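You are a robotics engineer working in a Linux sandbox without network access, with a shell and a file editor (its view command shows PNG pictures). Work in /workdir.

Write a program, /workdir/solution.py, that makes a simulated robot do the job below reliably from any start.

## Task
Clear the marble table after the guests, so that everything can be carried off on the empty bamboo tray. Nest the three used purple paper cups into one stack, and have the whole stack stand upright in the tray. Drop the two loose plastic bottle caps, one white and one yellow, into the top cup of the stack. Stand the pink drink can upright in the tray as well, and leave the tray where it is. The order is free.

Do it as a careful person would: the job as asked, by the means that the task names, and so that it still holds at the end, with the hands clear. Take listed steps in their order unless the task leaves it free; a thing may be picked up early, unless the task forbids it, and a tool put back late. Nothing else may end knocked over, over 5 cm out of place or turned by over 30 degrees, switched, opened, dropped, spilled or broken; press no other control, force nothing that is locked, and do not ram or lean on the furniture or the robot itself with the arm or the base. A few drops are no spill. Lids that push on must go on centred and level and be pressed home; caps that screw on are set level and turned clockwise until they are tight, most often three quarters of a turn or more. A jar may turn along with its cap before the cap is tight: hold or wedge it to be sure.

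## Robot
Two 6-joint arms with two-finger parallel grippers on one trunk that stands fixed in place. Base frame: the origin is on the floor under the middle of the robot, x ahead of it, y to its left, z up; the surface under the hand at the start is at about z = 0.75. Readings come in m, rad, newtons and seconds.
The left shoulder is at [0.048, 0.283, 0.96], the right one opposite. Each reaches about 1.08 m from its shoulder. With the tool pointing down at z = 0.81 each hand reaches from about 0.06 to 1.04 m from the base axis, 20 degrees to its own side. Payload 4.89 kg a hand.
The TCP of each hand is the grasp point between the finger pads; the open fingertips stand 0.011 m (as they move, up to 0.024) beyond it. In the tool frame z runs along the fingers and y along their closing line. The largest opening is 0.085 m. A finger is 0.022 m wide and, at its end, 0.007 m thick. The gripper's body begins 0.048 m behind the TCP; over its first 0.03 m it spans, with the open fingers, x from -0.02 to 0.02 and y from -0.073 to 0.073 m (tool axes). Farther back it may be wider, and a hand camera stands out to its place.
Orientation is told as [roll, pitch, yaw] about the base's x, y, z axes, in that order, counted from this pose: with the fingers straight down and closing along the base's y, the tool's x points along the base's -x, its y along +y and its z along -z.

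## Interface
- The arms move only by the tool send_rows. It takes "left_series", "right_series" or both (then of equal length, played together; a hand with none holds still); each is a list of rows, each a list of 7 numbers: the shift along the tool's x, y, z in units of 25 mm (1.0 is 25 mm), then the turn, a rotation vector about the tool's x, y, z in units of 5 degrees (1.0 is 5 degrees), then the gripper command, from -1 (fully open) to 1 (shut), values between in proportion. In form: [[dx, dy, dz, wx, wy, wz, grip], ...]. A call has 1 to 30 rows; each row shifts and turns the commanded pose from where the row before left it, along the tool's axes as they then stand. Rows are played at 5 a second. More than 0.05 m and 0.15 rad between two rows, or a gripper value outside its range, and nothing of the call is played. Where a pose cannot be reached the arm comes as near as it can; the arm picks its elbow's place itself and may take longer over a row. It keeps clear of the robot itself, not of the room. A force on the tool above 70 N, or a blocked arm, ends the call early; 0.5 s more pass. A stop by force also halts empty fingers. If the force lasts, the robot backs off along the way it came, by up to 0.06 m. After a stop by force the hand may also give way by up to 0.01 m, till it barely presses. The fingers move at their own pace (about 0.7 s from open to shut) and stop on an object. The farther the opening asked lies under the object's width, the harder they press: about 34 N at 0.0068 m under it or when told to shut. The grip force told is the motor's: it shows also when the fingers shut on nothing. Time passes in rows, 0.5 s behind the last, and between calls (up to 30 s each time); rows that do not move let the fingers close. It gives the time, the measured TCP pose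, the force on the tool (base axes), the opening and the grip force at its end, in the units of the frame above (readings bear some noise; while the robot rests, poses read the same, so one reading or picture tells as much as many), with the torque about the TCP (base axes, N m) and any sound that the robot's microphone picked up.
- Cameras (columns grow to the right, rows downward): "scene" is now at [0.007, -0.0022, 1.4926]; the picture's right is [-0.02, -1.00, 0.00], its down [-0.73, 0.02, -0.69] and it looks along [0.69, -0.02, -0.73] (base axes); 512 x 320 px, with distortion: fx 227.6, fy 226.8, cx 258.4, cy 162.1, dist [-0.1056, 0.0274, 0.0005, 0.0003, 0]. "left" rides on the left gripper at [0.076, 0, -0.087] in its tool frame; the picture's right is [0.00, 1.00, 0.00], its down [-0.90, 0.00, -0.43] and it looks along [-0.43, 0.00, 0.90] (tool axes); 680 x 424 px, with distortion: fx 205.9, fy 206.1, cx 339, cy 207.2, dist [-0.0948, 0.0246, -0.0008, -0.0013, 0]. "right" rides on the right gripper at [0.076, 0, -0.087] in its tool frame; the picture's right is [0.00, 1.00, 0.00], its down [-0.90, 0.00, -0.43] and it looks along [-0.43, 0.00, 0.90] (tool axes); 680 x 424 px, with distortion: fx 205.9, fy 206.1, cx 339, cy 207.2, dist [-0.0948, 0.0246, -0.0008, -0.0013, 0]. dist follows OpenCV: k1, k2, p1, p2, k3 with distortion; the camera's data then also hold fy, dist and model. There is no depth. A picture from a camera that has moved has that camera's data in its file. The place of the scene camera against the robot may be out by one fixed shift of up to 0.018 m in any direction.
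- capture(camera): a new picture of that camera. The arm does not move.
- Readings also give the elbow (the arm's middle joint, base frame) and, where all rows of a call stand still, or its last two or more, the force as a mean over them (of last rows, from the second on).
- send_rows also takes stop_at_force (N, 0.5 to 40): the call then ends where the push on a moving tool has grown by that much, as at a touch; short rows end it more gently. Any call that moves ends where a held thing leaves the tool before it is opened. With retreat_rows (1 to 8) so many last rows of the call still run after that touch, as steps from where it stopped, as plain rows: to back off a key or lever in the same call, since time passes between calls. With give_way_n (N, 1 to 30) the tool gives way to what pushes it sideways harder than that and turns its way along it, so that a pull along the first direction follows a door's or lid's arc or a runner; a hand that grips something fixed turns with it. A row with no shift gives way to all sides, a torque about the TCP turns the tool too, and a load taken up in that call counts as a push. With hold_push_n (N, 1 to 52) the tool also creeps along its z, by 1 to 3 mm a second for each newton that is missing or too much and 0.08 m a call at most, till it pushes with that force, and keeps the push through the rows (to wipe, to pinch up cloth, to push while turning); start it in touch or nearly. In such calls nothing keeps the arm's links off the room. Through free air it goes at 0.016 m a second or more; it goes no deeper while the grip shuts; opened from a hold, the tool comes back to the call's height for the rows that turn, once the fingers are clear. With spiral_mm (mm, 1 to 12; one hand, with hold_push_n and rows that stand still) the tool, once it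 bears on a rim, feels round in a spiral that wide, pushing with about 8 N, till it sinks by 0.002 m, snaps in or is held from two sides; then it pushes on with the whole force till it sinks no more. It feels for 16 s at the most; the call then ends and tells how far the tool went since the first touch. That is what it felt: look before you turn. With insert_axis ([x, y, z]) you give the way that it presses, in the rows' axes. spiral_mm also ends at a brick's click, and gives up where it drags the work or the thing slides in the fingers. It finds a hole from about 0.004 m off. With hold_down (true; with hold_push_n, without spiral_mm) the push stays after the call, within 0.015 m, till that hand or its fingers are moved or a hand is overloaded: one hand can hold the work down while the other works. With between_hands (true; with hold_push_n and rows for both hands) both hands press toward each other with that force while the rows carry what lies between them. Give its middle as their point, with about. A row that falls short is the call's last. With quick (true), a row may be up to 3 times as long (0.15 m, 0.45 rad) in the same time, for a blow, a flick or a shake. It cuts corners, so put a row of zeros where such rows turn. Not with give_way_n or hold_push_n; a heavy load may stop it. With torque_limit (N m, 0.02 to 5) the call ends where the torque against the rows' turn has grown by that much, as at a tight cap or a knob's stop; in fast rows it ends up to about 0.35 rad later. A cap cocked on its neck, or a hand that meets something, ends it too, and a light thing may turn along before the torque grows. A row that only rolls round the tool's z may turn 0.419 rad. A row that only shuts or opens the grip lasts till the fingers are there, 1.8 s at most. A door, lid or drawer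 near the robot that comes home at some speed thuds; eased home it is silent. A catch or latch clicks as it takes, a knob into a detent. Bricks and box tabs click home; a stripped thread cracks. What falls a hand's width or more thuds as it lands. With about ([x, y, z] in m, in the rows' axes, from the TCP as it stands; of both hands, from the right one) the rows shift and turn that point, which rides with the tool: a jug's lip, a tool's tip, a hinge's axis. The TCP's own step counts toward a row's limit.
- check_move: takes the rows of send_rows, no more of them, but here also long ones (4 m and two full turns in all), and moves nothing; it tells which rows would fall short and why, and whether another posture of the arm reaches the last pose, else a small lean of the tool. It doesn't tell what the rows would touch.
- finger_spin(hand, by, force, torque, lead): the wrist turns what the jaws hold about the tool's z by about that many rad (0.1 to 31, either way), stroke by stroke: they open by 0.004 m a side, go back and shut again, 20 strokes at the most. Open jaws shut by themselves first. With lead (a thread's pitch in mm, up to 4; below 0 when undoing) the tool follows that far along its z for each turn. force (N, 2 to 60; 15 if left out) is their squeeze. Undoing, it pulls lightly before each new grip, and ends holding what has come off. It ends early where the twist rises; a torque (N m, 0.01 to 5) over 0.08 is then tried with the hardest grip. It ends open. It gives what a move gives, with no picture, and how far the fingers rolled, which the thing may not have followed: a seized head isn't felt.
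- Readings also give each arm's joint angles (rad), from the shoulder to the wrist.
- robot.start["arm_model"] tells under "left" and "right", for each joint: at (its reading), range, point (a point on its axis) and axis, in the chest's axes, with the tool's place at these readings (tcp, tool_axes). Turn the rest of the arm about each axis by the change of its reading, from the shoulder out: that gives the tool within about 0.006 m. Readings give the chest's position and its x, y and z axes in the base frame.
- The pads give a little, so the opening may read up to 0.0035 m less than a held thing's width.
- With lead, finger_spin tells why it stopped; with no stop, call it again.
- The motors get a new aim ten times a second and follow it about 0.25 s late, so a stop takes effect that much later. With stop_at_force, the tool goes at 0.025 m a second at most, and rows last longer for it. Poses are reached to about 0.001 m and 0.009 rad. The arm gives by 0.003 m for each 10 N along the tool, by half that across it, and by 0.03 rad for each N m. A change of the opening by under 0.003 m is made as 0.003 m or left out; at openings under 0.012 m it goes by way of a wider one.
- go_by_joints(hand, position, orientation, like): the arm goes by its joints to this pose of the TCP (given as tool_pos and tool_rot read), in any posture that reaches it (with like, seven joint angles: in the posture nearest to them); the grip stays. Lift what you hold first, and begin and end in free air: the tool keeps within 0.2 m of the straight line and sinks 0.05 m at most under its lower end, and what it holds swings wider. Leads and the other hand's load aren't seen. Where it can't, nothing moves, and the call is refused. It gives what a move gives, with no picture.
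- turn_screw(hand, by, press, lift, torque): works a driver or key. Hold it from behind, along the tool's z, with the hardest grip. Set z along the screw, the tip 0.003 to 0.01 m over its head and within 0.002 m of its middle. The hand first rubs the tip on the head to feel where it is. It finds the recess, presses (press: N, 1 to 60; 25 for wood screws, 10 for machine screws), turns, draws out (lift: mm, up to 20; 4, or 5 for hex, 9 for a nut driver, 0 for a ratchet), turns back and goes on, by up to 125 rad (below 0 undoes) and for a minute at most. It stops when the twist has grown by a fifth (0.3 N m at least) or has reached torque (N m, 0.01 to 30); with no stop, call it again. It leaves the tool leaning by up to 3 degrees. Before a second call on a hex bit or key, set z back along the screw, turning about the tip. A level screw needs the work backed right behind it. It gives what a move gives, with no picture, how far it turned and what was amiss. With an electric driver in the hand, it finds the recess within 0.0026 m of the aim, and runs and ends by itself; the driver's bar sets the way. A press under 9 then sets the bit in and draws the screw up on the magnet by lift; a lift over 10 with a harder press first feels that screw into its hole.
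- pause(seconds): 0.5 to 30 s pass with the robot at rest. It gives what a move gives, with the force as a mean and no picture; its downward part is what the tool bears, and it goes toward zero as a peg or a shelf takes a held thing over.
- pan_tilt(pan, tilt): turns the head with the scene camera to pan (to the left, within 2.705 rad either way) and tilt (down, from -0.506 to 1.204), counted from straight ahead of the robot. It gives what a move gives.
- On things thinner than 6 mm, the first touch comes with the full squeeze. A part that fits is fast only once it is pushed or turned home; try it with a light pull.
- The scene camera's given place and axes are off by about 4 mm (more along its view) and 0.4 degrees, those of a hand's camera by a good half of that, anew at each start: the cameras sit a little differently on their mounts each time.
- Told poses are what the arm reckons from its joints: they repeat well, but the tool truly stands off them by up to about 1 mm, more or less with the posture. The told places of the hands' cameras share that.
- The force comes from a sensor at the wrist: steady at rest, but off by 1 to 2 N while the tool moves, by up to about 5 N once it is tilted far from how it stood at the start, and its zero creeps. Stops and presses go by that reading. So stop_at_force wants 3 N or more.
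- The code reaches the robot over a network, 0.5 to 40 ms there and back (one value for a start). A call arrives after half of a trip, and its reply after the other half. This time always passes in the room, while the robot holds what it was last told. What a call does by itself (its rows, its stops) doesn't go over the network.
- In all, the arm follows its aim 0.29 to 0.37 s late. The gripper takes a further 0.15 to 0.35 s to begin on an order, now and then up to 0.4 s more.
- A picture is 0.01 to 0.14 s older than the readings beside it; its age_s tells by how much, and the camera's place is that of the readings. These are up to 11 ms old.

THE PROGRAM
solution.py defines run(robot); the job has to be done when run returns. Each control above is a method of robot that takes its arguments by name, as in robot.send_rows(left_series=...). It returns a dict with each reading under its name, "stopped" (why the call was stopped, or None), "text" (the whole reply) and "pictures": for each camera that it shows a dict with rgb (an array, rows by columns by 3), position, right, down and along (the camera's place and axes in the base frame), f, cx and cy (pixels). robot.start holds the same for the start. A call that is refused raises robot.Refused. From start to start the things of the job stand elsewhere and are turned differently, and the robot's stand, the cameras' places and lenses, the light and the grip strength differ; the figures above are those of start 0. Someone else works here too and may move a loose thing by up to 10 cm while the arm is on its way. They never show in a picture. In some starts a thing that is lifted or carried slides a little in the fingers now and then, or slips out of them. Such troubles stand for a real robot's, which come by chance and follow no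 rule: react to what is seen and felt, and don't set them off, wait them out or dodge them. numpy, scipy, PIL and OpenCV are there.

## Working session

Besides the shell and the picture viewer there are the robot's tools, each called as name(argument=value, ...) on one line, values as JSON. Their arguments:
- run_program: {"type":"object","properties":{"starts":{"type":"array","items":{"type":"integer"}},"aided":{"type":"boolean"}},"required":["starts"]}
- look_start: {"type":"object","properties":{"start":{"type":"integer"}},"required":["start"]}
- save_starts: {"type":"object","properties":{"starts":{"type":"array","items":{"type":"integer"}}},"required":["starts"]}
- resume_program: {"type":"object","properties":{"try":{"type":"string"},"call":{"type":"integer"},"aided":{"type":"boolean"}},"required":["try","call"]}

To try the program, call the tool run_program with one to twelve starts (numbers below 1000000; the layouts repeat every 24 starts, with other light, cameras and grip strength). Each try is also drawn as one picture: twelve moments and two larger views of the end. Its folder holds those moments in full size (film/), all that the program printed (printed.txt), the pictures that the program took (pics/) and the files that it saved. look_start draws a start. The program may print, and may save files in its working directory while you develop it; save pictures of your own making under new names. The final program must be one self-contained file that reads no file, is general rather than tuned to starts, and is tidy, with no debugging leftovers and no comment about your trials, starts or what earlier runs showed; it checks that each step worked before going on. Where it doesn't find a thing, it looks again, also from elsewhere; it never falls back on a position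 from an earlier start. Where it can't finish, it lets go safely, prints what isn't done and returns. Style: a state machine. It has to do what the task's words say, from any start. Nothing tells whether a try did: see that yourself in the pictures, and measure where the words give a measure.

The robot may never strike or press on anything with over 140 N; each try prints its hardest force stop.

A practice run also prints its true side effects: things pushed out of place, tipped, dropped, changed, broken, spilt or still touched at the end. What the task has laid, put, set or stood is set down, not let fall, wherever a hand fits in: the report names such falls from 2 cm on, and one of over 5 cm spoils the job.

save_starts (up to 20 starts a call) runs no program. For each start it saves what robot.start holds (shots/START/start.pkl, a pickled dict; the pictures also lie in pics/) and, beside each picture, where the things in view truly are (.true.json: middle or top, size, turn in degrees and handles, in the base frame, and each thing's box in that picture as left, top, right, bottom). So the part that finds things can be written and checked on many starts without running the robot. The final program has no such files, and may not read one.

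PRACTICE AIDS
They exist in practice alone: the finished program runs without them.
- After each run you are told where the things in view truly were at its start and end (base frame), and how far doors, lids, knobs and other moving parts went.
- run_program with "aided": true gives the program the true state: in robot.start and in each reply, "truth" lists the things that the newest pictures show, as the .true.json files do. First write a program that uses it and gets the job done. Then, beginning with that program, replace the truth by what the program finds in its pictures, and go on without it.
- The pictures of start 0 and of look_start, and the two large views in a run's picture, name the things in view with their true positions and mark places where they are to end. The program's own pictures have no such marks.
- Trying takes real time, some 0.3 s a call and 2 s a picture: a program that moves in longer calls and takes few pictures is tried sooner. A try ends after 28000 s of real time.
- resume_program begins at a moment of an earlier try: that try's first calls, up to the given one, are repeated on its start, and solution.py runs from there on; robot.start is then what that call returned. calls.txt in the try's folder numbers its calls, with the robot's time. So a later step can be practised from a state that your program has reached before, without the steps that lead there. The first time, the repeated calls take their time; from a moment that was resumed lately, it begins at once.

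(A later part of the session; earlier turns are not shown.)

View /workdir/v/a.png

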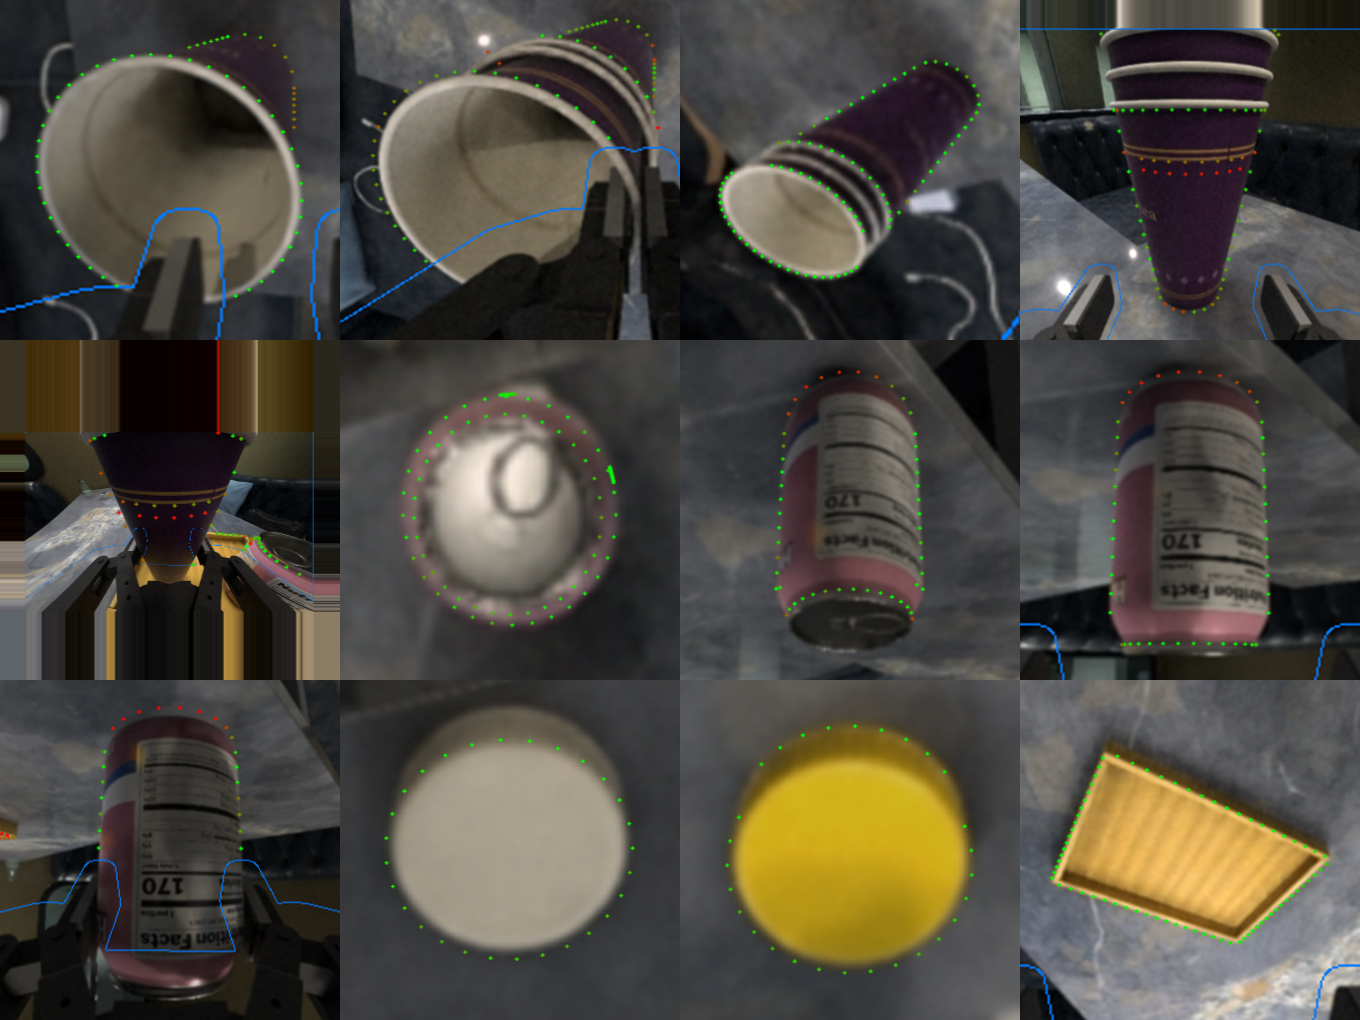

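```bash
cd /workdir && ls -la . src dev runs && cat src/10_geometry.py src/20_arm.py
```

```text
.:
total 84
drwxr-xr-x  9 agent agent  4096 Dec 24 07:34 .
drwxr-xr-x 22 root  root   4096 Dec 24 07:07 ..
drwxr-xr-x  2 agent agent  4096 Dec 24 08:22 dev
-rw-r--r--  1 agent agent   542 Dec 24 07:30 mont.py
drwxr-xr-x  2 agent agent  4096 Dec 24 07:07 pics
drwxr-xr-x 15 agent agent  4096 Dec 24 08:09 runs
drwxr-xr-x 42 agent agent  4096 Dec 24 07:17 shots
-rw-r--r--  1 agent agent 39727 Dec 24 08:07 solution.py
drwxr-xr-x  2 agent agent  4096 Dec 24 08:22 src
drwxr-xr-x  3 agent agent  4096 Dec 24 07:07 start0
-rw-r--r--  1 agent agent   565 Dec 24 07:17 tools_show.py
drwxr-xr-x  2 agent agent  4096 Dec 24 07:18 v

dev:
total 60
drwxr-xr-x 2 agent agent 4096 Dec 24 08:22 .
drwxr-xr-x 9 agent agent 4096 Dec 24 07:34 ..
-rw-r--r-- 1 agent agent 2014 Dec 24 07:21 base.py
-rw-r--r-- 1 agent agent 1002 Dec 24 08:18 crops.py
-rw-r--r-- 1 agent agent  864 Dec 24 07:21 e1.py
-rw-r--r-- 1 agent agent 3333 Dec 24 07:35 e2.py
-rw-r--r-- 1 agent agent 3296 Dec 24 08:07 eyes_truth.py
-rw-r--r-- 1 agent agent 7464 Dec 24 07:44 job_draft.py
-rw-r--r-- 1 agent agent 1604 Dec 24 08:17 lib.py
-rw-r--r-- 1 agent agent 1624 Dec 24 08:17 t_col.py
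-rw-r--r-- 1 agent agent  796 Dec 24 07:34 t_kin.py
-rw-r--r-- 1 agent agent 1741 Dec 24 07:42 t_plan.py
-rw-r--r-- 1 agent agent  801 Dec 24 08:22 t_v1.py
-rw-r--r-- 1 agent agent 3677 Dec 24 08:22 vis.py

runs:
total 60
drwxr-xr-x 15 agent agent 4096 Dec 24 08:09 .
drwxr-xr-x  9 agent agent 4096 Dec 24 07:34 ..
drwxr-xr-x  4 agent agent 4096 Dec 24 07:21 003_start0
drwxr-xr-x  4 agent agent 4096 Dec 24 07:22 004_start0
drwxr-xr-x  4 agent agent 4096 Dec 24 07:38 005_start0
drwxr-xr-x  4 agent agent 4096 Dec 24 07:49 006_start1
drwxr-xr-x  4 agent agent 4096 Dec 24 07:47 006_start2
drwxr-xr-x  4 agent agent 4096 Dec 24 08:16 007_start10
drwxr-xr-x  4 agent agent 4096 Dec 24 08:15 007_start11
drwxr-xr-x  4 agent agent 4096 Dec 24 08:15 007_start19
drwxr-xr-x  4 agent agent 4096 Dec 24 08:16 007_start2
drwxr-xr-x  4 agent agent 4096 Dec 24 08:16 007_start3
drwxr-xr-x  4 agent agent 4096 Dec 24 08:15 007_start4
drwxr-xr-x  4 agent agent 4096 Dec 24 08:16 007_start5
drwxr-xr-x  4 agent agent 4096 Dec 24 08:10 007_start7

src:
total 64
drwxr-xr-x 2 agent agent  4096 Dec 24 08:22 .
drwxr-xr-x 9 agent agent  4096 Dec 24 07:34 ..
-rw-r--r-- 1 agent agent  6691 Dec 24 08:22 10_geometry.py
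-rw-r--r-- 1 agent agent  5042 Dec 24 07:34 20_arm.py
-rw-r--r-- 1 agent agent  4434 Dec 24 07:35 30_hand.py
-rw-r--r-- 1 agent agent 13037 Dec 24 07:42 40_plan.py
-rw-r--r-- 1 agent agent 15101 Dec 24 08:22 50_outline.py
import itertools
from dataclasses import dataclass, field, replace

import cv2
import numpy as np
from scipy import ndimage
from scipy.optimize import least_squares
from scipy.spatial.transform import Rotation

HANDS = ("left", "right")
UP = np.array([0.0, 0.0, 1.0])
TOOL_DOWN = np.diag([-1.0, 1.0, -1.0])
FULL_GAP = 0.085

# Sizes of the things, in metres.
TABLE_Z = 0.75
CUP_HEIGHT, CUP_FOOT, CUP_MOUTH, CUP_RIM = 0.155, 0.030, 0.044, 0.0465
NEST_PITCH = 0.0155
CAN_HEIGHT, CAN_RADIUS = 0.115, 0.033
CAP_HEIGHT, CAP_RADIUS = 0.015, 0.0205
TRAY_INNER, TRAY_WALL = np.array([0.126, 0.086]), 0.012
TRAY_FLOOR, TRAY_TOP = TABLE_Z + 0.006, TABLE_Z + 0.027


# --------------------------------------------------------------------------- geometry

def unit(v):
    return v / np.maximum(np.linalg.norm(v, axis=-1, keepdims=True), 1e-12)


def dot(a, b):
    return np.sum(a * b, axis=-1)


def cross(a, b):
    return a[..., [1, 2, 0]] * b[..., [2, 0, 1]] - a[..., [2, 0, 1]] * b[..., [1, 2, 0]]


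def wrap(angle):
    return (angle + np.pi) % (2 * np.pi) - np.pi


def turn(axis, angle):
    """Rotation matrices about an axis, for one angle or an array of them."""
    vectors = np.asarray(angle, float)[..., None] * np.asarray(axis, float)
    return Rotation.from_rotvec(vectors.reshape(-1, 3)).as_matrix().reshape(vectors.shape + (3,))


def shortest_turn(a, b):
    """The smallest rotation that takes the unit vector a to the unit vector b."""
    normal = np.cross(a, b)
    return turn(unit(normal), np.arctan2(np.linalg.norm(normal), a @ b))


def pose(position=(0, 0, 0), rotation=np.eye(3)):
    """Homogeneous transforms; leading axes broadcast."""
    position, rotation = np.asarray(position, float), np.asarray(rotation, float)
    out = np.zeros(np.broadcast_shapes(position.shape[:-1], rotation.shape[:-2]) + (4, 4))
    out[..., :3, :3], out[..., :3, 3], out[..., 3, 3] = rotation, position, 1.0
    return out


def shifted(poses, offset):
    return pose(offset) @ poses


def apply(transform, points):
    return points @ np.swapaxes(transform[..., :3, :3], -1, -2) + transform[..., None, :3, 3]


def tool_axes(heading=0.0, pitch=0.0, roll=0.0):
    """Tool pointing down, rolled about its x, pitched forward, then headed round the vertical."""
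    return turn(UP, heading) @ turn((0, -1, 0), pitch) @ turn((1, 0, 0), roll) @ TOOL_DOWN


def blend(a, b, shares):
    """Poses on the straight way from a to b."""
    shares = np.asarray(shares, float)[:, None]
    twist = Rotation.from_matrix(b[:3, :3] @ a[:3, :3].T).as_rotvec()
    return pose(a[:3, 3] + shares * (b[:3, 3] - a[:3, 3]),
                Rotation.from_rotvec(shares * twist).as_matrix() @ a[:3, :3])


def separation(a, b):
    """Distance and angle between poses."""
    cosine = (np.sum(a[..., :3, :3] * b[..., :3, :3], axis=(-1, -2)) - 1) / 2
    return np.linalg.norm(a[..., :3, 3] - b[..., :3, 3], axis=-1), np.arccos(np.clip(cosine, -1, 1))


def trace(corners, step=0.02, angle_step=0.1):
    """Closely spaced poses along straight ways through the corners, the first one included."""
    parts = [corners[0][None]]
    for a, b in zip(corners, corners[1:]):
        distance, angle = separation(a, b)
        count = int(max(distance / step, angle / angle_step)) + 1
        parts.append(blend(a, b, np.arange(1, count + 1) / count))
    return np.concatenate(parts)


def fingertip(gap):
    """How far the fingertips stand beyond the TCP at an opening."""
    return 0.011 + 0.057 * (np.sqrt(1 - (gap / 0.114 - 0.096) ** 2) - 0.760)


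# --------------------------------------------------------------------------- things

@dataclass(eq=False)
class Thing:
    """A cup (or nest of cups), the can or a cap: a round body on an axis from its foot."""
    kind: str
    foot: np.ndarray
    axis: np.ndarray = field(default_factory=UP.copy)
    extra: float = 0.0
    colour: str = ""

    @property
    def count(self):
        """Cups in the nest; `extra` is the height that the inner ones add."""
        return 1 + int(self.extra > 0.45 * NEST_PITCH) + int(self.extra > 1.43 * NEST_PITCH)

    @property
    def height(self):
        return {"cup": CUP_HEIGHT, "can": CAN_HEIGHT, "cap": CAP_HEIGHT}[self.kind] + self.extra

    @property
    def top(self):
        return self.foot + self.height * self.axis

    @property
    def middle(self):
        return self.foot + self.height / 2 * self.axis

    @property
    def upright(self):
        return self.axis[2] > 0.97

    def radius(self, level):
        if self.kind == "cup":
            return np.interp(level, (0, CUP_HEIGHT), (CUP_FOOT, CUP_RIM))
        return np.full(np.shape(level), CAN_RADIUS if self.kind == "can" else CAP_RADIUS)

    def moved(self, transform):
        return replace(self, foot=apply(transform, self.foot[None])[0], axis=transform[:3, :3] @ self.axis)

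    def distance(self, points):
        offsets = points - self.foot
        level = offsets @ self.axis
        aside = np.sqrt(np.maximum(dot(offsets, offsets) - level ** 2, 0)) - self.radius(level)
        return outside(aside, np.maximum(-level, level - self.height))

    def balls(self):
        """Rows of x, y, z, radius that cover the surface."""
        levels = np.linspace(0.004, self.height - 0.004, 2 + int(self.height / 0.04))
        points = [ring(self.foot + h * self.axis, self.axis, self.radius(h) - 0.003, 10) for h in levels]
        return np.pad(np.concatenate(points), ((0, 0), (0, 1)), constant_values=0.004)


@dataclass(eq=False)
class Tray:
    centre: np.ndarray
    yaw: float

    @property
    def frame(self):
        return pose((*self.centre, 0), turn(UP, self.yaw))

    def inside(self, points):
        """How far points are inside the walls, seen from above; negative outside."""
        local = (points[..., :2] - self.centre) @ turn(UP, self.yaw)[:2, :2]
        beyond = np.abs(local) - TRAY_INNER
        return -outside(beyond[..., 0], beyond[..., 1])

    def distance(self, points):
        """Distance to the walls."""
        return outside(np.abs(self.inside(points) + TRAY_WALL / 2) - TRAY_WALL / 2, points[..., 2] - TRAY_TOP)


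def outside(a, b):
    """Signed distance to the region where both a and b are negative."""
    return np.hypot(np.maximum(a, 0), np.maximum(b, 0)) + np.minimum(np.maximum(a, b), 0)


def across(axis):
    """Two unit vectors square to an axis and to each other."""
    first = unit(cross(axis, np.array([0.48, 0.64, 0.6])))
    return first, cross(axis, first)


def ring(centre, axis, radius, count):
    first, second = across(axis)
    angles = np.arange(count)[:, None] * 2 * np.pi / count
    return centre + radius * (np.cos(angles) * first + np.sin(angles) * second)


# --------------------------------------------------------------------------- arm model

def gripper_balls(gap):
    """Rows of x, y, z, radius in the tool frame that cover gripper, camera and the last wrist link."""
    tip, half = fingertip(gap), gap / 2
    balls = [(0, 0, z, 0.046) for z in (-0.265, -0.2, -0.15)]
    balls += [(0, 0, -0.105, 0.042), (0, 0, -0.07, 0.028), (0.045, 0, -0.11, 0.025), (0.078, 0, -0.1, 0.028)]
    for side in (-1, 1):
        balls += [(x, side * (half + 0.004), tip - back, 0.006) for x in (-0.006, 0.006) for back in (0.006, 0.018)]
        balls += [(0, side * (half + 0.010), tip - 0.036, 0.016), (0, side * (half + 0.012), tip - 0.058, 0.021),
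                  (0, side * 0.046, -0.078, 0.026)]
    return np.array(balls)


class Arm:
    """Closed-form kinematics of one arm, elbow up.

    The wrist has two postures. In the plain one the hand works from above. In the flipped one it
    points forward with wrist and camera above it, so that it can grip low from the side.
    """

    def __init__(self, name, start):
        model = start["arm_model"][name]
        used = [0, 1, 3, 4, 5, 6]
        points, axes = np.array(model["point"])[used], np.array(model["axis"])[used]
        self.name = name
        self.side = np.sign(axes[0, 2])
        self.base = points[0] + start["chest position"]
        self.limits = np.array(model["range"])[used]
        self.upper = np.linalg.norm(np.cross(points[2] - points[1], axes[1]))
        self.fore = np.linalg.norm(np.cross(points[3] - points[2], axes[1]))
        self.offset = abs((points[4] - points[0]) @ axes[1])
        self.wrist = abs((points[5] - points[4]) @ axes[4])
        self.hand = abs((np.array(model["tcp"]) - points[4]) @ axes[5])

    def bearing(self, points):
        """Heading of the arm's plane when its wrist is over the points."""
        offsets = points - self.base
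        distance = np.maximum(np.hypot(offsets[..., 0], offsets[..., 1]), self.offset)
        return np.arctan2(offsets[..., 1], offsets[..., 0]) - self.side * np.arcsin(self.offset / distance)

    def solve(self, poses, flipped=False):
        """Joint angles, the reach that is to spare, and balls that cover forearm and wrist."""
        x_axis, z_axis = poses[..., :3, 0], poses[..., :3, 2]
        centre = poses[..., :3, 3] - self.hand * z_axis
        bearing = self.bearing(centre)
        out = np.stack([np.cos(bearing), np.sin(bearing), np.zeros_like(bearing)], -1)
        inward = self.side * np.cross(UP, out)
        sign = -1.0 if flipped else 1.0
        swing = sign * np.arccos(np.clip(dot(inward, z_axis), -1, 1))
        lean = np.arctan2(-sign * dot(z_axis, out), -sign * z_axis[..., 2])
        link = np.cos(lean)[..., None] * out - np.sin(lean)[..., None] * UP
        knuckle = centre - self.wrist * link
        far, high = dot(knuckle - self.base, out), knuckle[..., 2] - self.base[2]
        span = np.hypot(far, high)
        elbow = np.arccos(np.clip((span ** 2 - self.upper ** 2 - self.fore ** 2) / (2 * self.upper * self.fore), -1, 1))
        shoulder = np.arctan2(far, high) - np.arctan2(self.fore * np.sin(elbow), self.upper + self.fore * np.cos(elbow))
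        centred = self.limits[3].mean()
        nod = centred + wrap(shoulder + elbow - lean - centred)
        roll = self.side * np.arctan2(dot(np.cross(x_axis, link), z_axis), -dot(link, x_axis))
        joints = np.stack([self.side * bearing, shoulder, elbow, nod, swing, roll], -1)

        elbow_at = self.base + self.upper * (np.sin(shoulder)[..., None] * out + np.cos(shoulder)[..., None] * UP)
        fore_end = knuckle - self.offset * inward
        centres = [elbow_at + share * (fore_end - elbow_at) for share in (0.4, 0.55, 0.7, 0.85)]
        centres += [fore_end - 0.015 * inward, fore_end + 0.06 * inward, knuckle - 0.02 * link, knuckle + 0.04 * link]
        centres = np.stack(centres, -2)
        balls = np.concatenate([centres, np.full(centres.shape[:-1] + (1,), 0.048)], -1)
        return joints, self.upper + self.fore - span, balls

    def forward(self, joints):
        """Tool poses for joint angles."""
        base, shoulder, elbow, nod, swing, roll = np.moveaxis(joints, -1, 0)
        bearing = self.side * base
        out = np.stack([np.cos(bearing), np.sin(bearing), np.zeros_like(bearing)], -1)
        inward = self.side * np.cross(UP, out)

        def in_plane(angle):
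            return np.sin(angle)[..., None] * out + np.cos(angle)[..., None] * UP

        lean = shoulder + elbow - nod
        link = in_plane(lean + np.pi / 2)
        z_axis = np.cos(swing)[..., None] * inward - np.sin(swing)[..., None] * in_plane(lean)
        x_axis = -np.cos(roll)[..., None] * link - np.sin(self.side * roll)[..., None] * np.cross(z_axis, link)
        position = (self.base + self.upper * in_plane(shoulder) + self.fore * in_plane(shoulder + elbow)
                    + self.offset * inward + self.wrist * link + self.hand * z_axis)
        return pose(position, np.stack([x_axis, np.cross(z_axis, x_axis), z_axis], -1))
```

```bash
cd /workdir && cat src/30_hand.py src/40_plan.py
```

```text
# --------------------------------------------------------------------------- driving the robot

class Setback(Exception):
    """A step did not go as planned; the state machine looks again and carries on from there."""


class Hand:
    """One arm with its gripper. `readings` is shared by both hands and always holds the newest reply."""

    def __init__(self, robot, name, readings):
        self.robot, self.name, self.readings = robot, name, readings
        self.arm = Arm(name, robot.start)
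        self.aim = self.pose
        self.opening = FULL_GAP

    def read(self, key):
        return self.readings[f"{self.name}_{key}"]

    @property
    def pose(self):
        return pose(self.read("tool_pos"), Rotation.from_euler("xyz", self.read("tool_rot")).as_matrix() @ TOOL_DOWN)

    @property
    def joints(self):
        return np.array(self.read("joint angles"))[[0, 1, 3, 4, 5, 6]]

    @property
    def flipped(self):
        return bool(self.joints[4] < 0)

    @property
    def gap(self):
        return self.read("finger_gap")

    def send(self, steps, **options):
        """Play relative poses; returns why the robot stopped early, or None."""
        grip = float(np.clip(1 - 2 * self.opening / FULL_GAP, -1, 1))
        for first in range(0, len(steps), 30):
            part = np.array(steps[first:first + 30])
            turns = Rotation.from_matrix(part[:, :3, :3]).as_rotvec(degrees=True)
            rows = np.c_[part[:, :3, 3] / 0.025, turns / 5, np.full(len(part), grip)]
            reply = self.robot.send_rows(**{f"{self.name}_series": rows.tolist()}, **options)
            self.readings.update(reply)
            for step in part:
                self.aim = self.aim @ step
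            distance, angle = separation(self.aim, self.pose)
            if reply["stopped"] or distance > 0.015 or angle > 0.1:
                self.aim = self.pose
                return reply["stopped"] or "the arm fell short"
        return None

    def rows_along(self, legs, speed):
        """Relative poses that ease in and out of each leg: a pose to go straight to, or a path."""
        poses = [self.aim]
        for leg in legs:
            path = np.concatenate([poses[-1][None], np.reshape(leg, (-1, 4, 4))])
            distance, angle = separation(path[:-1], path[1:])
            progress = np.r_[0, np.cumsum(np.maximum(distance / (0.2 * speed), angle / 0.11) + 1e-9)]
            count = int(progress[-1]) + (3 if progress[-1] > 0.5 else 1)
            pace = np.minimum(np.minimum(np.arange(1, count + 1), np.arange(count, 0, -1)), 3)
            for place in np.interp(np.cumsum(pace) / pace.sum() * progress[-1], progress, np.arange(len(path))):
                index = min(int(place), len(path) - 2)
                poses.append(blend(path[index], path[index + 1], [place - index])[0])
        return [np.linalg.inv(a) @ b for a, b in zip(poses, poses[1:])]

    def move(self, *legs, speed=0.18):
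        stopped = self.send(self.rows_along(legs, speed))
        if stopped:
            raise Setback(f"the {self.name} arm stopped: {stopped}")

    def feel(self, goal, speed=0.012, force=5.0):
        """Creep toward a pose; returns whether something was touched on the way."""
        count = int(separation(self.aim, goal)[0] / (0.2 * speed)) + 1
        poses = blend(self.aim, goal, np.arange(count + 1) / count)
        stopped = self.send([np.linalg.inv(a) @ b for a, b in zip(poses, poses[1:])], stop_at_force=force)
        if stopped and "force" not in stopped:
            raise Setback(f"the {self.name} arm stopped: {stopped}")
        return bool(stopped)

    def set_gap(self, opening):
        self.opening = opening
        self.send([np.eye(4)])

    def go_by_joints(self, goal, flipped):
        joints = self.arm.solve(goal, flipped)[0]
        angles = Rotation.from_matrix(goal[:3, :3] @ TOOL_DOWN).as_euler("xyz")
        try:
            reply = self.robot.go_by_joints(hand=self.name, position=goal[:3, 3].tolist(), orientation=angles.tolist(),
                                            like=np.insert(joints, 2, 0.0).tolist())
        except self.robot.Refused as refusal:
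            raise Setback(f"the {self.name} arm cannot change its posture: {refusal}")
        self.readings.update(reply)
        self.aim = self.pose
        if reply["stopped"] or self.flipped != flipped:
            raise Setback(f"the {self.name} arm did not reach its new posture")


# --------------------------------------------------------------------------- planning

SPINS = np.radians(np.arange(0, 360, 15))
PLENTY = 0.03
ENOUGH = 0.003
PINCH_DEPTH = 0.022


@dataclass(eq=False)
class Grip:
    """A way to hold a thing. `hold` and `back` (the way to withdraw) are in the thing's own frame."""
    hold: np.ndarray
    back: np.ndarray
    opening: float
    width: float
    flipped: bool = False
    cost: float = 0.0


@dataclass(eq=False)
class Goal:
    """Where a thing is to be let go, from how far above it gets there, and what it goes into."""
    thing: Thing
    hover: float
    room: float = PLENTY
    into: Thing = None


@dataclass(eq=False)
class Plan:
    hand: Hand
    thing: Thing
    grip: Grip
    spin: float
    goal: Goal
    score: float


def frames(thing, spins):
    """Frames with z along the thing's axis, spun about it."""
    if thing.axis[2] > 0.9:
        axes = shortest_turn(UP, thing.axis)
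    else:
        level = unit(np.cross(UP, thing.axis))
        axes = np.stack([np.cross(level, thing.axis), level, thing.axis], -1)
    return pose(thing.foot, axes @ turn(UP, spins))


def rim_grips(pitches=(0,)):
    """One finger inside the cup and one outside, both lying along its sloping wall."""
    grips = []
    for side, pitch in itertools.product((-1, 1), np.radians(pitches)):
        axes = turn((1, 0, 0), side * np.radians(8)) @ tool_axes(0, pitch)
        depth = (PINCH_DEPTH - 0.011 * abs(np.sin(pitch))) / np.cos(pitch)
        position = (0, -side * CUP_MOUTH, CUP_HEIGHT) - axes[:, 2] * (fingertip(0.005) - depth)
        back = -0.055 * tool_axes(0, pitch)[:, 2]
        grips.append(Grip(pose(position, axes), back, 0.034, 0.0055, cost=0.03 * abs(pitch)))
    return grips


def side_grips():
    """Round the lowest cup of a stack, where it is narrow enough for the fingers."""
    grips = []
    for pitch, level, width, cost in ((82, 0.058, 0.0712, 0.0), (88, 0.068, 0.073, 0.004)):
        axes = tool_axes(0, np.radians(pitch)) @ turn(UP, np.pi)
        grips.append(Grip(pose((-0.002, 0, level), axes), -0.075 * axes[:, 2], FULL_GAP, width, True, cost))
    return grips


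def can_grips():
    grips = []
    for pitch, level, cost in ((55, 0.086, 0.0), (35, 0.088, 0.004)):
        axes = tool_axes(0, np.radians(pitch))
        grips.append(Grip(pose((0, 0, level), axes), -0.07 * axes[:, 2], FULL_GAP, 0.0655, cost=cost))
    return grips


def cap_grips():
    grips = []
    for pitch in np.radians((0, 25)):
        axes = tool_axes(0, pitch)
        tips = (0, 0, 0.0025 + 0.011 * np.sin(pitch)) + 0.003 * np.sin(pitch) * axes[:, 2] * (1, 0, 0)
        position = tips - fingertip(2 * CAP_RADIUS) * axes[:, 2]
        grips.append(Grip(pose(position, axes), 0.045 * UP, 0.068, 0.0405, cost=0.03 * pitch))
    return grips


def place_balls(poses, balls):
    centres = apply(poses, balls[:, :3])
    return np.concatenate([centres, np.broadcast_to(balls[:, 3:], centres.shape[:-1] + (1,))], -1)


def clearance(balls, obstacles):
    gaps = [np.min(obstacle.distance(balls[..., :3]) - balls[..., 3], axis=-1) for obstacle in obstacles]
    return np.min(gaps + [np.full(balls.shape[:-2], PLENTY)], axis=0)


def margin(arm, poses, flipped, gap, obstacles, load=None):
    """How much room each pose leaves, in metres: to the end of reach and joints, the table and obstacles."""
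    joints, spare, arm_balls = arm.solve(poses, flipped)
    balls = np.concatenate([place_balls(poses, gripper_balls(gap)), arm_balls], -2)
    heights = balls[..., 2] - balls[..., 3] - TABLE_Z
    angles = np.min([np.min(joints - arm.limits[:, 0], -1), np.min(arm.limits[:, 1] - joints, -1) - 0.05,
                     np.abs(np.sin(joints[..., 4])) - 0.4, 2.65 - joints[..., 2], joints[..., 1] + 0.7], 0)
    return np.min([2 * (spare - 0.003), 0.1 * angles, clearance(balls, obstacles),
                   np.min(heights + np.where(balls[..., 3] < 0.01, PLENTY, 0), -1),
                   np.min(balls[..., :-8, 0] - balls[..., :-8, 3], -1) - 0.12,
                   clearance(place_balls(poses, load), obstacles) if load is not None else spare + PLENTY], 0)


def path_margin(arm, path, flipped, gap, obstacles, load=None):
    """The least margin along a path; a tight start is allowed as long as it gets no tighter."""
    if np.abs(np.diff(arm.solve(path, flipped)[0], axis=0)).max() > 0.6:
        return -1.0
    margins = margin(arm, path, flipped, gap, obstacles, load)
    margins[:np.argmax(np.diff(margins) < -0.001) if (np.diff(margins) < -0.001).any() else -1] = PLENTY
    return margins.min()


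def others(obstacles, *left_out):
    return [obstacle for obstacle in obstacles if obstacle not in left_out]


def pick_margins(arm, thing, grip, obstacles):
    held = frames(thing, SPINS)
    before = held @ pose(grip.back) @ grip.hold
    poses = np.stack([held @ grip.hold, before, shifted(before, 0.08 * UP), shifted(held @ grip.hold, 0.05 * UP)])
    margins = margin(arm, poses, grip.flipped, grip.opening, others(obstacles, thing)).min(0)
    if thing.kind != "cap" and not thing.upright:
        margins[np.abs(poses[0, :, 2, 1]) > 0.2] = -1.0
    return margins


def release_poses(grip, goals):
    """Tool poses at, above and withdrawn from each goal, for all spins: (3, goals, spins, 4, 4)."""
    held = np.stack([frames(goal.thing, SPINS) for goal in goals])
    hover = np.array([goal.hover for goal in goals])[:, None, None] * UP
    return np.stack([held @ grip.hold, shifted(held @ grip.hold, hover), held @ pose(grip.back) @ grip.hold])


def release_margins(arm, grip, goals, obstacles):
    around = others(obstacles, *(goal.into for goal in goals))
    margins = margin(arm, release_poses(grip, goals), grip.flipped, grip.opening, around).min(0)
    rooms = np.array([goal.room for goal in goals])[:, None]
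    return np.minimum(margins, rooms) + 0.1 * (margins + rooms - 2 * PLENTY)


def carry_route(arm, grip, thing, first, last, obstacles):
    """A path from one frame of the held thing to another, as low over the table as is clear."""
    load = thing.moved(np.linalg.inv(grip.hold) @ np.linalg.inv(first)).balls()
    way = (last - first)[:3, 3] * (1, 1, 0)
    length = np.linalg.norm(way)
    lowest = 0.045 if thing.axis[2] > 0.9 else 0.11
    best = (-np.inf, None)
    for height, detour in itertools.product((lowest, 0.15, 0.22), (0, 0.1, -0.1, 0.2, -0.2)):
        level = TABLE_Z + height
        corners = list(blend(first, last, (0, 0.5, 1, 1)))
        corners[1][:3, 3] += detour * np.cross(UP, unit(way))
        if last[2, 3] > level + 0.02:
            corners[2][:2, 3] += (0.125 * unit((corners[1 if detour else 0] - last)[:3, 3] * (1, 1, 0)))[:2]
        if not detour:
            corners[1] = blend(corners[0], corners[2], [0.5])[0]
        for corner in corners[:3]:
            corner[2, 3] = level
        corners[3] = corners[2].copy()
        corners[3][2, 3] = max(level, last[2, 3])
        legs = [[first, corners[0]], corners[:3], corners[2:], [corners[3], last]]
        legs = [trace(leg) @ grip.hold for leg in legs if max(separation(leg[0], leg[-1])) > 0.002]
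        path = np.concatenate(legs)
        room = path_margin(arm, path, grip.flipped, grip.width, obstacles, load)
        score = min(room, 0.02) - 0.03 * (height - lowest) - 0.01 * abs(detour) / max(length, 0.3)
        if room > ENOUGH and score > best[0]:
            best = (score, legs)
            if room > 0.02:
                break
    return best[1]


def free_route(hand, goal, obstacles):
    """A path for the empty hand: up as far as needed, across by the joints, and down to the goal."""
    arm, flipped, best = hand.arm, hand.flipped, (-np.inf, None)
    for rise, fall in sorted(itertools.product((0, 0.08, 0.16, 0.28), repeat=2), key=sum):
        first, last = shifted(hand.aim, rise * UP), shifted(goal, fall * UP)
        (start, end), spare, _ = arm.solve(np.stack([first, last]), flipped)
        if spare.min() < 0:
            continue
        middle = arm.forward(np.linspace(start, end, 2 + int(np.abs(end - start).max() / 0.04)))
        legs = [trace([hand.aim, first])] * (rise > 0) + [middle] + [trace([last, goal])] * (fall > 0)
        room = path_margin(arm, np.concatenate(legs), flipped, FULL_GAP, obstacles)
        if room > best[0] + 0.002:
            best = (room, legs)
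        if room > PLENTY - 0.002:
            break
    if best[0] < -0.01:
        raise Setback(f"the {hand.name} hand has no clear way")
    return best[1]


def joint_travel(a, b):
    return np.abs(a - b).max(-1)


def plan_release(arm, grip, thing, first, goals, obstacles):
    """Goal, final frame and route for a thing that is held at the frame `first`."""
    margins = release_margins(arm, grip, goals, obstacles)
    joints = arm.solve(release_poses(grip, goals)[1], grip.flipped)[0]
    scores = margins - 0.003 * joint_travel(joints, arm.solve(first @ grip.hold, grip.flipped)[0])
    for index in np.argsort(-scores, axis=None)[:12]:
        which, spin = np.unravel_index(index, scores.shape)
        if margins[which, spin] < 0:
            break
        goal = goals[which]
        last = frames(goal.thing, SPINS[spin])
        route = carry_route(arm, grip, thing, first, shifted(last, goal.hover * UP), obstacles)
        if route:
            return goal, last, route, scores[which, spin]
    return None


def plan_move(hands, thing, grips, goals, obstacles, luck):
    """The roomiest way to bring a thing to one of the goals. `luck` varies the choice after setbacks."""
    options = []
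    rest = others(obstacles, thing)
    for hand, grip in itertools.product(hands, grips):
        picks = pick_margins(hand.arm, thing, grip, obstacles)
        if picks.max() < ENOUGH:
            continue
        release = release_margins(hand.arm, grip, goals, rest).max()
        joints = hand.arm.solve(frames(thing, SPINS) @ grip.hold, grip.flipped)[0]
        effort = 0.002 * (np.abs(joints[:, 5]) + 2 * np.abs(np.cos(joints[:, 4])) + 2 * np.abs(joints[:, 0]))
        scores = np.minimum(picks, release) + 0.1 * picks - effort - grip.cost + luck(len(SPINS))
        options += [(scores[i], hand, grip, SPINS[i]) for i in np.argsort(-scores)[:5] if min(picks[i], release) > 0]
    for score, hand, grip, spin in sorted(options, key=lambda option: -option[0])[:10]:
        found = plan_release(hand.arm, grip, thing, frames(thing, spin), goals, rest)
        if found:
            return Plan(hand, thing, grip, spin, found[0], score)
    return None


def nest_goal(stack):
    """A cup is let go in a stack when the outer fingertip is just above the stack's rim."""
    foot = stack.top + (PINCH_DEPTH + 0.0025 - CUP_HEIGHT) * UP
    return Goal(Thing("cup", foot), CUP_HEIGHT - PINCH_DEPTH + 0.02, into=stack)


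def drop_goals(stack):
    """A cap is let go just over the stack's mouth, leaning where the arm needs that to reach."""
    goals = []
    for lean, heading in [(0, 0)] + list(itertools.product((0.45, 0.8), (-0.5, 0.5))):
        axis = -tool_axes(heading, lean)[:, 2]
        cap = Thing("cap", stack.top + (0.008 + 0.02 * lean) * UP, axis)
        goals.append(Goal(cap, 0.02, PLENTY - 0.015 * lean, stack))
    return goals


def tray_goals(thing, tray, obstacles):
    """Places on the tray's floor, each with its room to the walls and to what stands there."""
    spots = np.array(list(itertools.product(np.arange(-0.09, 0.091, 0.01), np.arange(-0.05, 0.051, 0.01), [TRAY_FLOOR])))
    goals = []
    for foot in apply(tray.frame, spots):
        there = replace(thing, foot=foot, axis=UP)
        neighbours = [obstacle for obstacle in others(obstacles, thing) if isinstance(obstacle, Thing)]
        room = min(tray.inside(foot) - there.radius(0.02), clearance(there.balls(), neighbours), PLENTY)
        if room > 0.006:
            goals.append(Goal(there, 0.04, room))
    return goals


def leave_room(goals, hands, stack, tray, obstacles):
    """Lower the room of the can's goals to what they leave for bringing the stack in afterwards."""
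    spots = tray_goals(stack, tray, [])
    cup_balls = np.stack([spot.thing.balls() for spot in spots])
    margins, balls = [], []
    for hand, grip in itertools.product(hands, side_grips()):
        pick = pick_margins(hand.arm, stack, grip, [tray]).max()
        scores = np.minimum(release_margins(hand.arm, grip, spots, [tray]), pick) - grip.cost
        poses = release_poses(grip, spots)
        for which, spin in itertools.chain(*(zip(range(len(spots)), np.argsort(-scores)[:, k]) for k in range(2))):
            if scores[which, spin] > 0:
                margins.append(scores[which, spin])
                gripper = place_balls(poses[::2, which, spin], gripper_balls(FULL_GAP)).reshape(-1, 4)
                balls.append(np.concatenate([gripper, cup_balls[which]]))
    if not margins:
        return goals
    margins, balls = np.array(margins), np.array(balls)
    return [replace(goal, room=min(goal.room, np.minimum(margins, clearance(balls, [goal.thing])).max()))
            for goal in goals]
```

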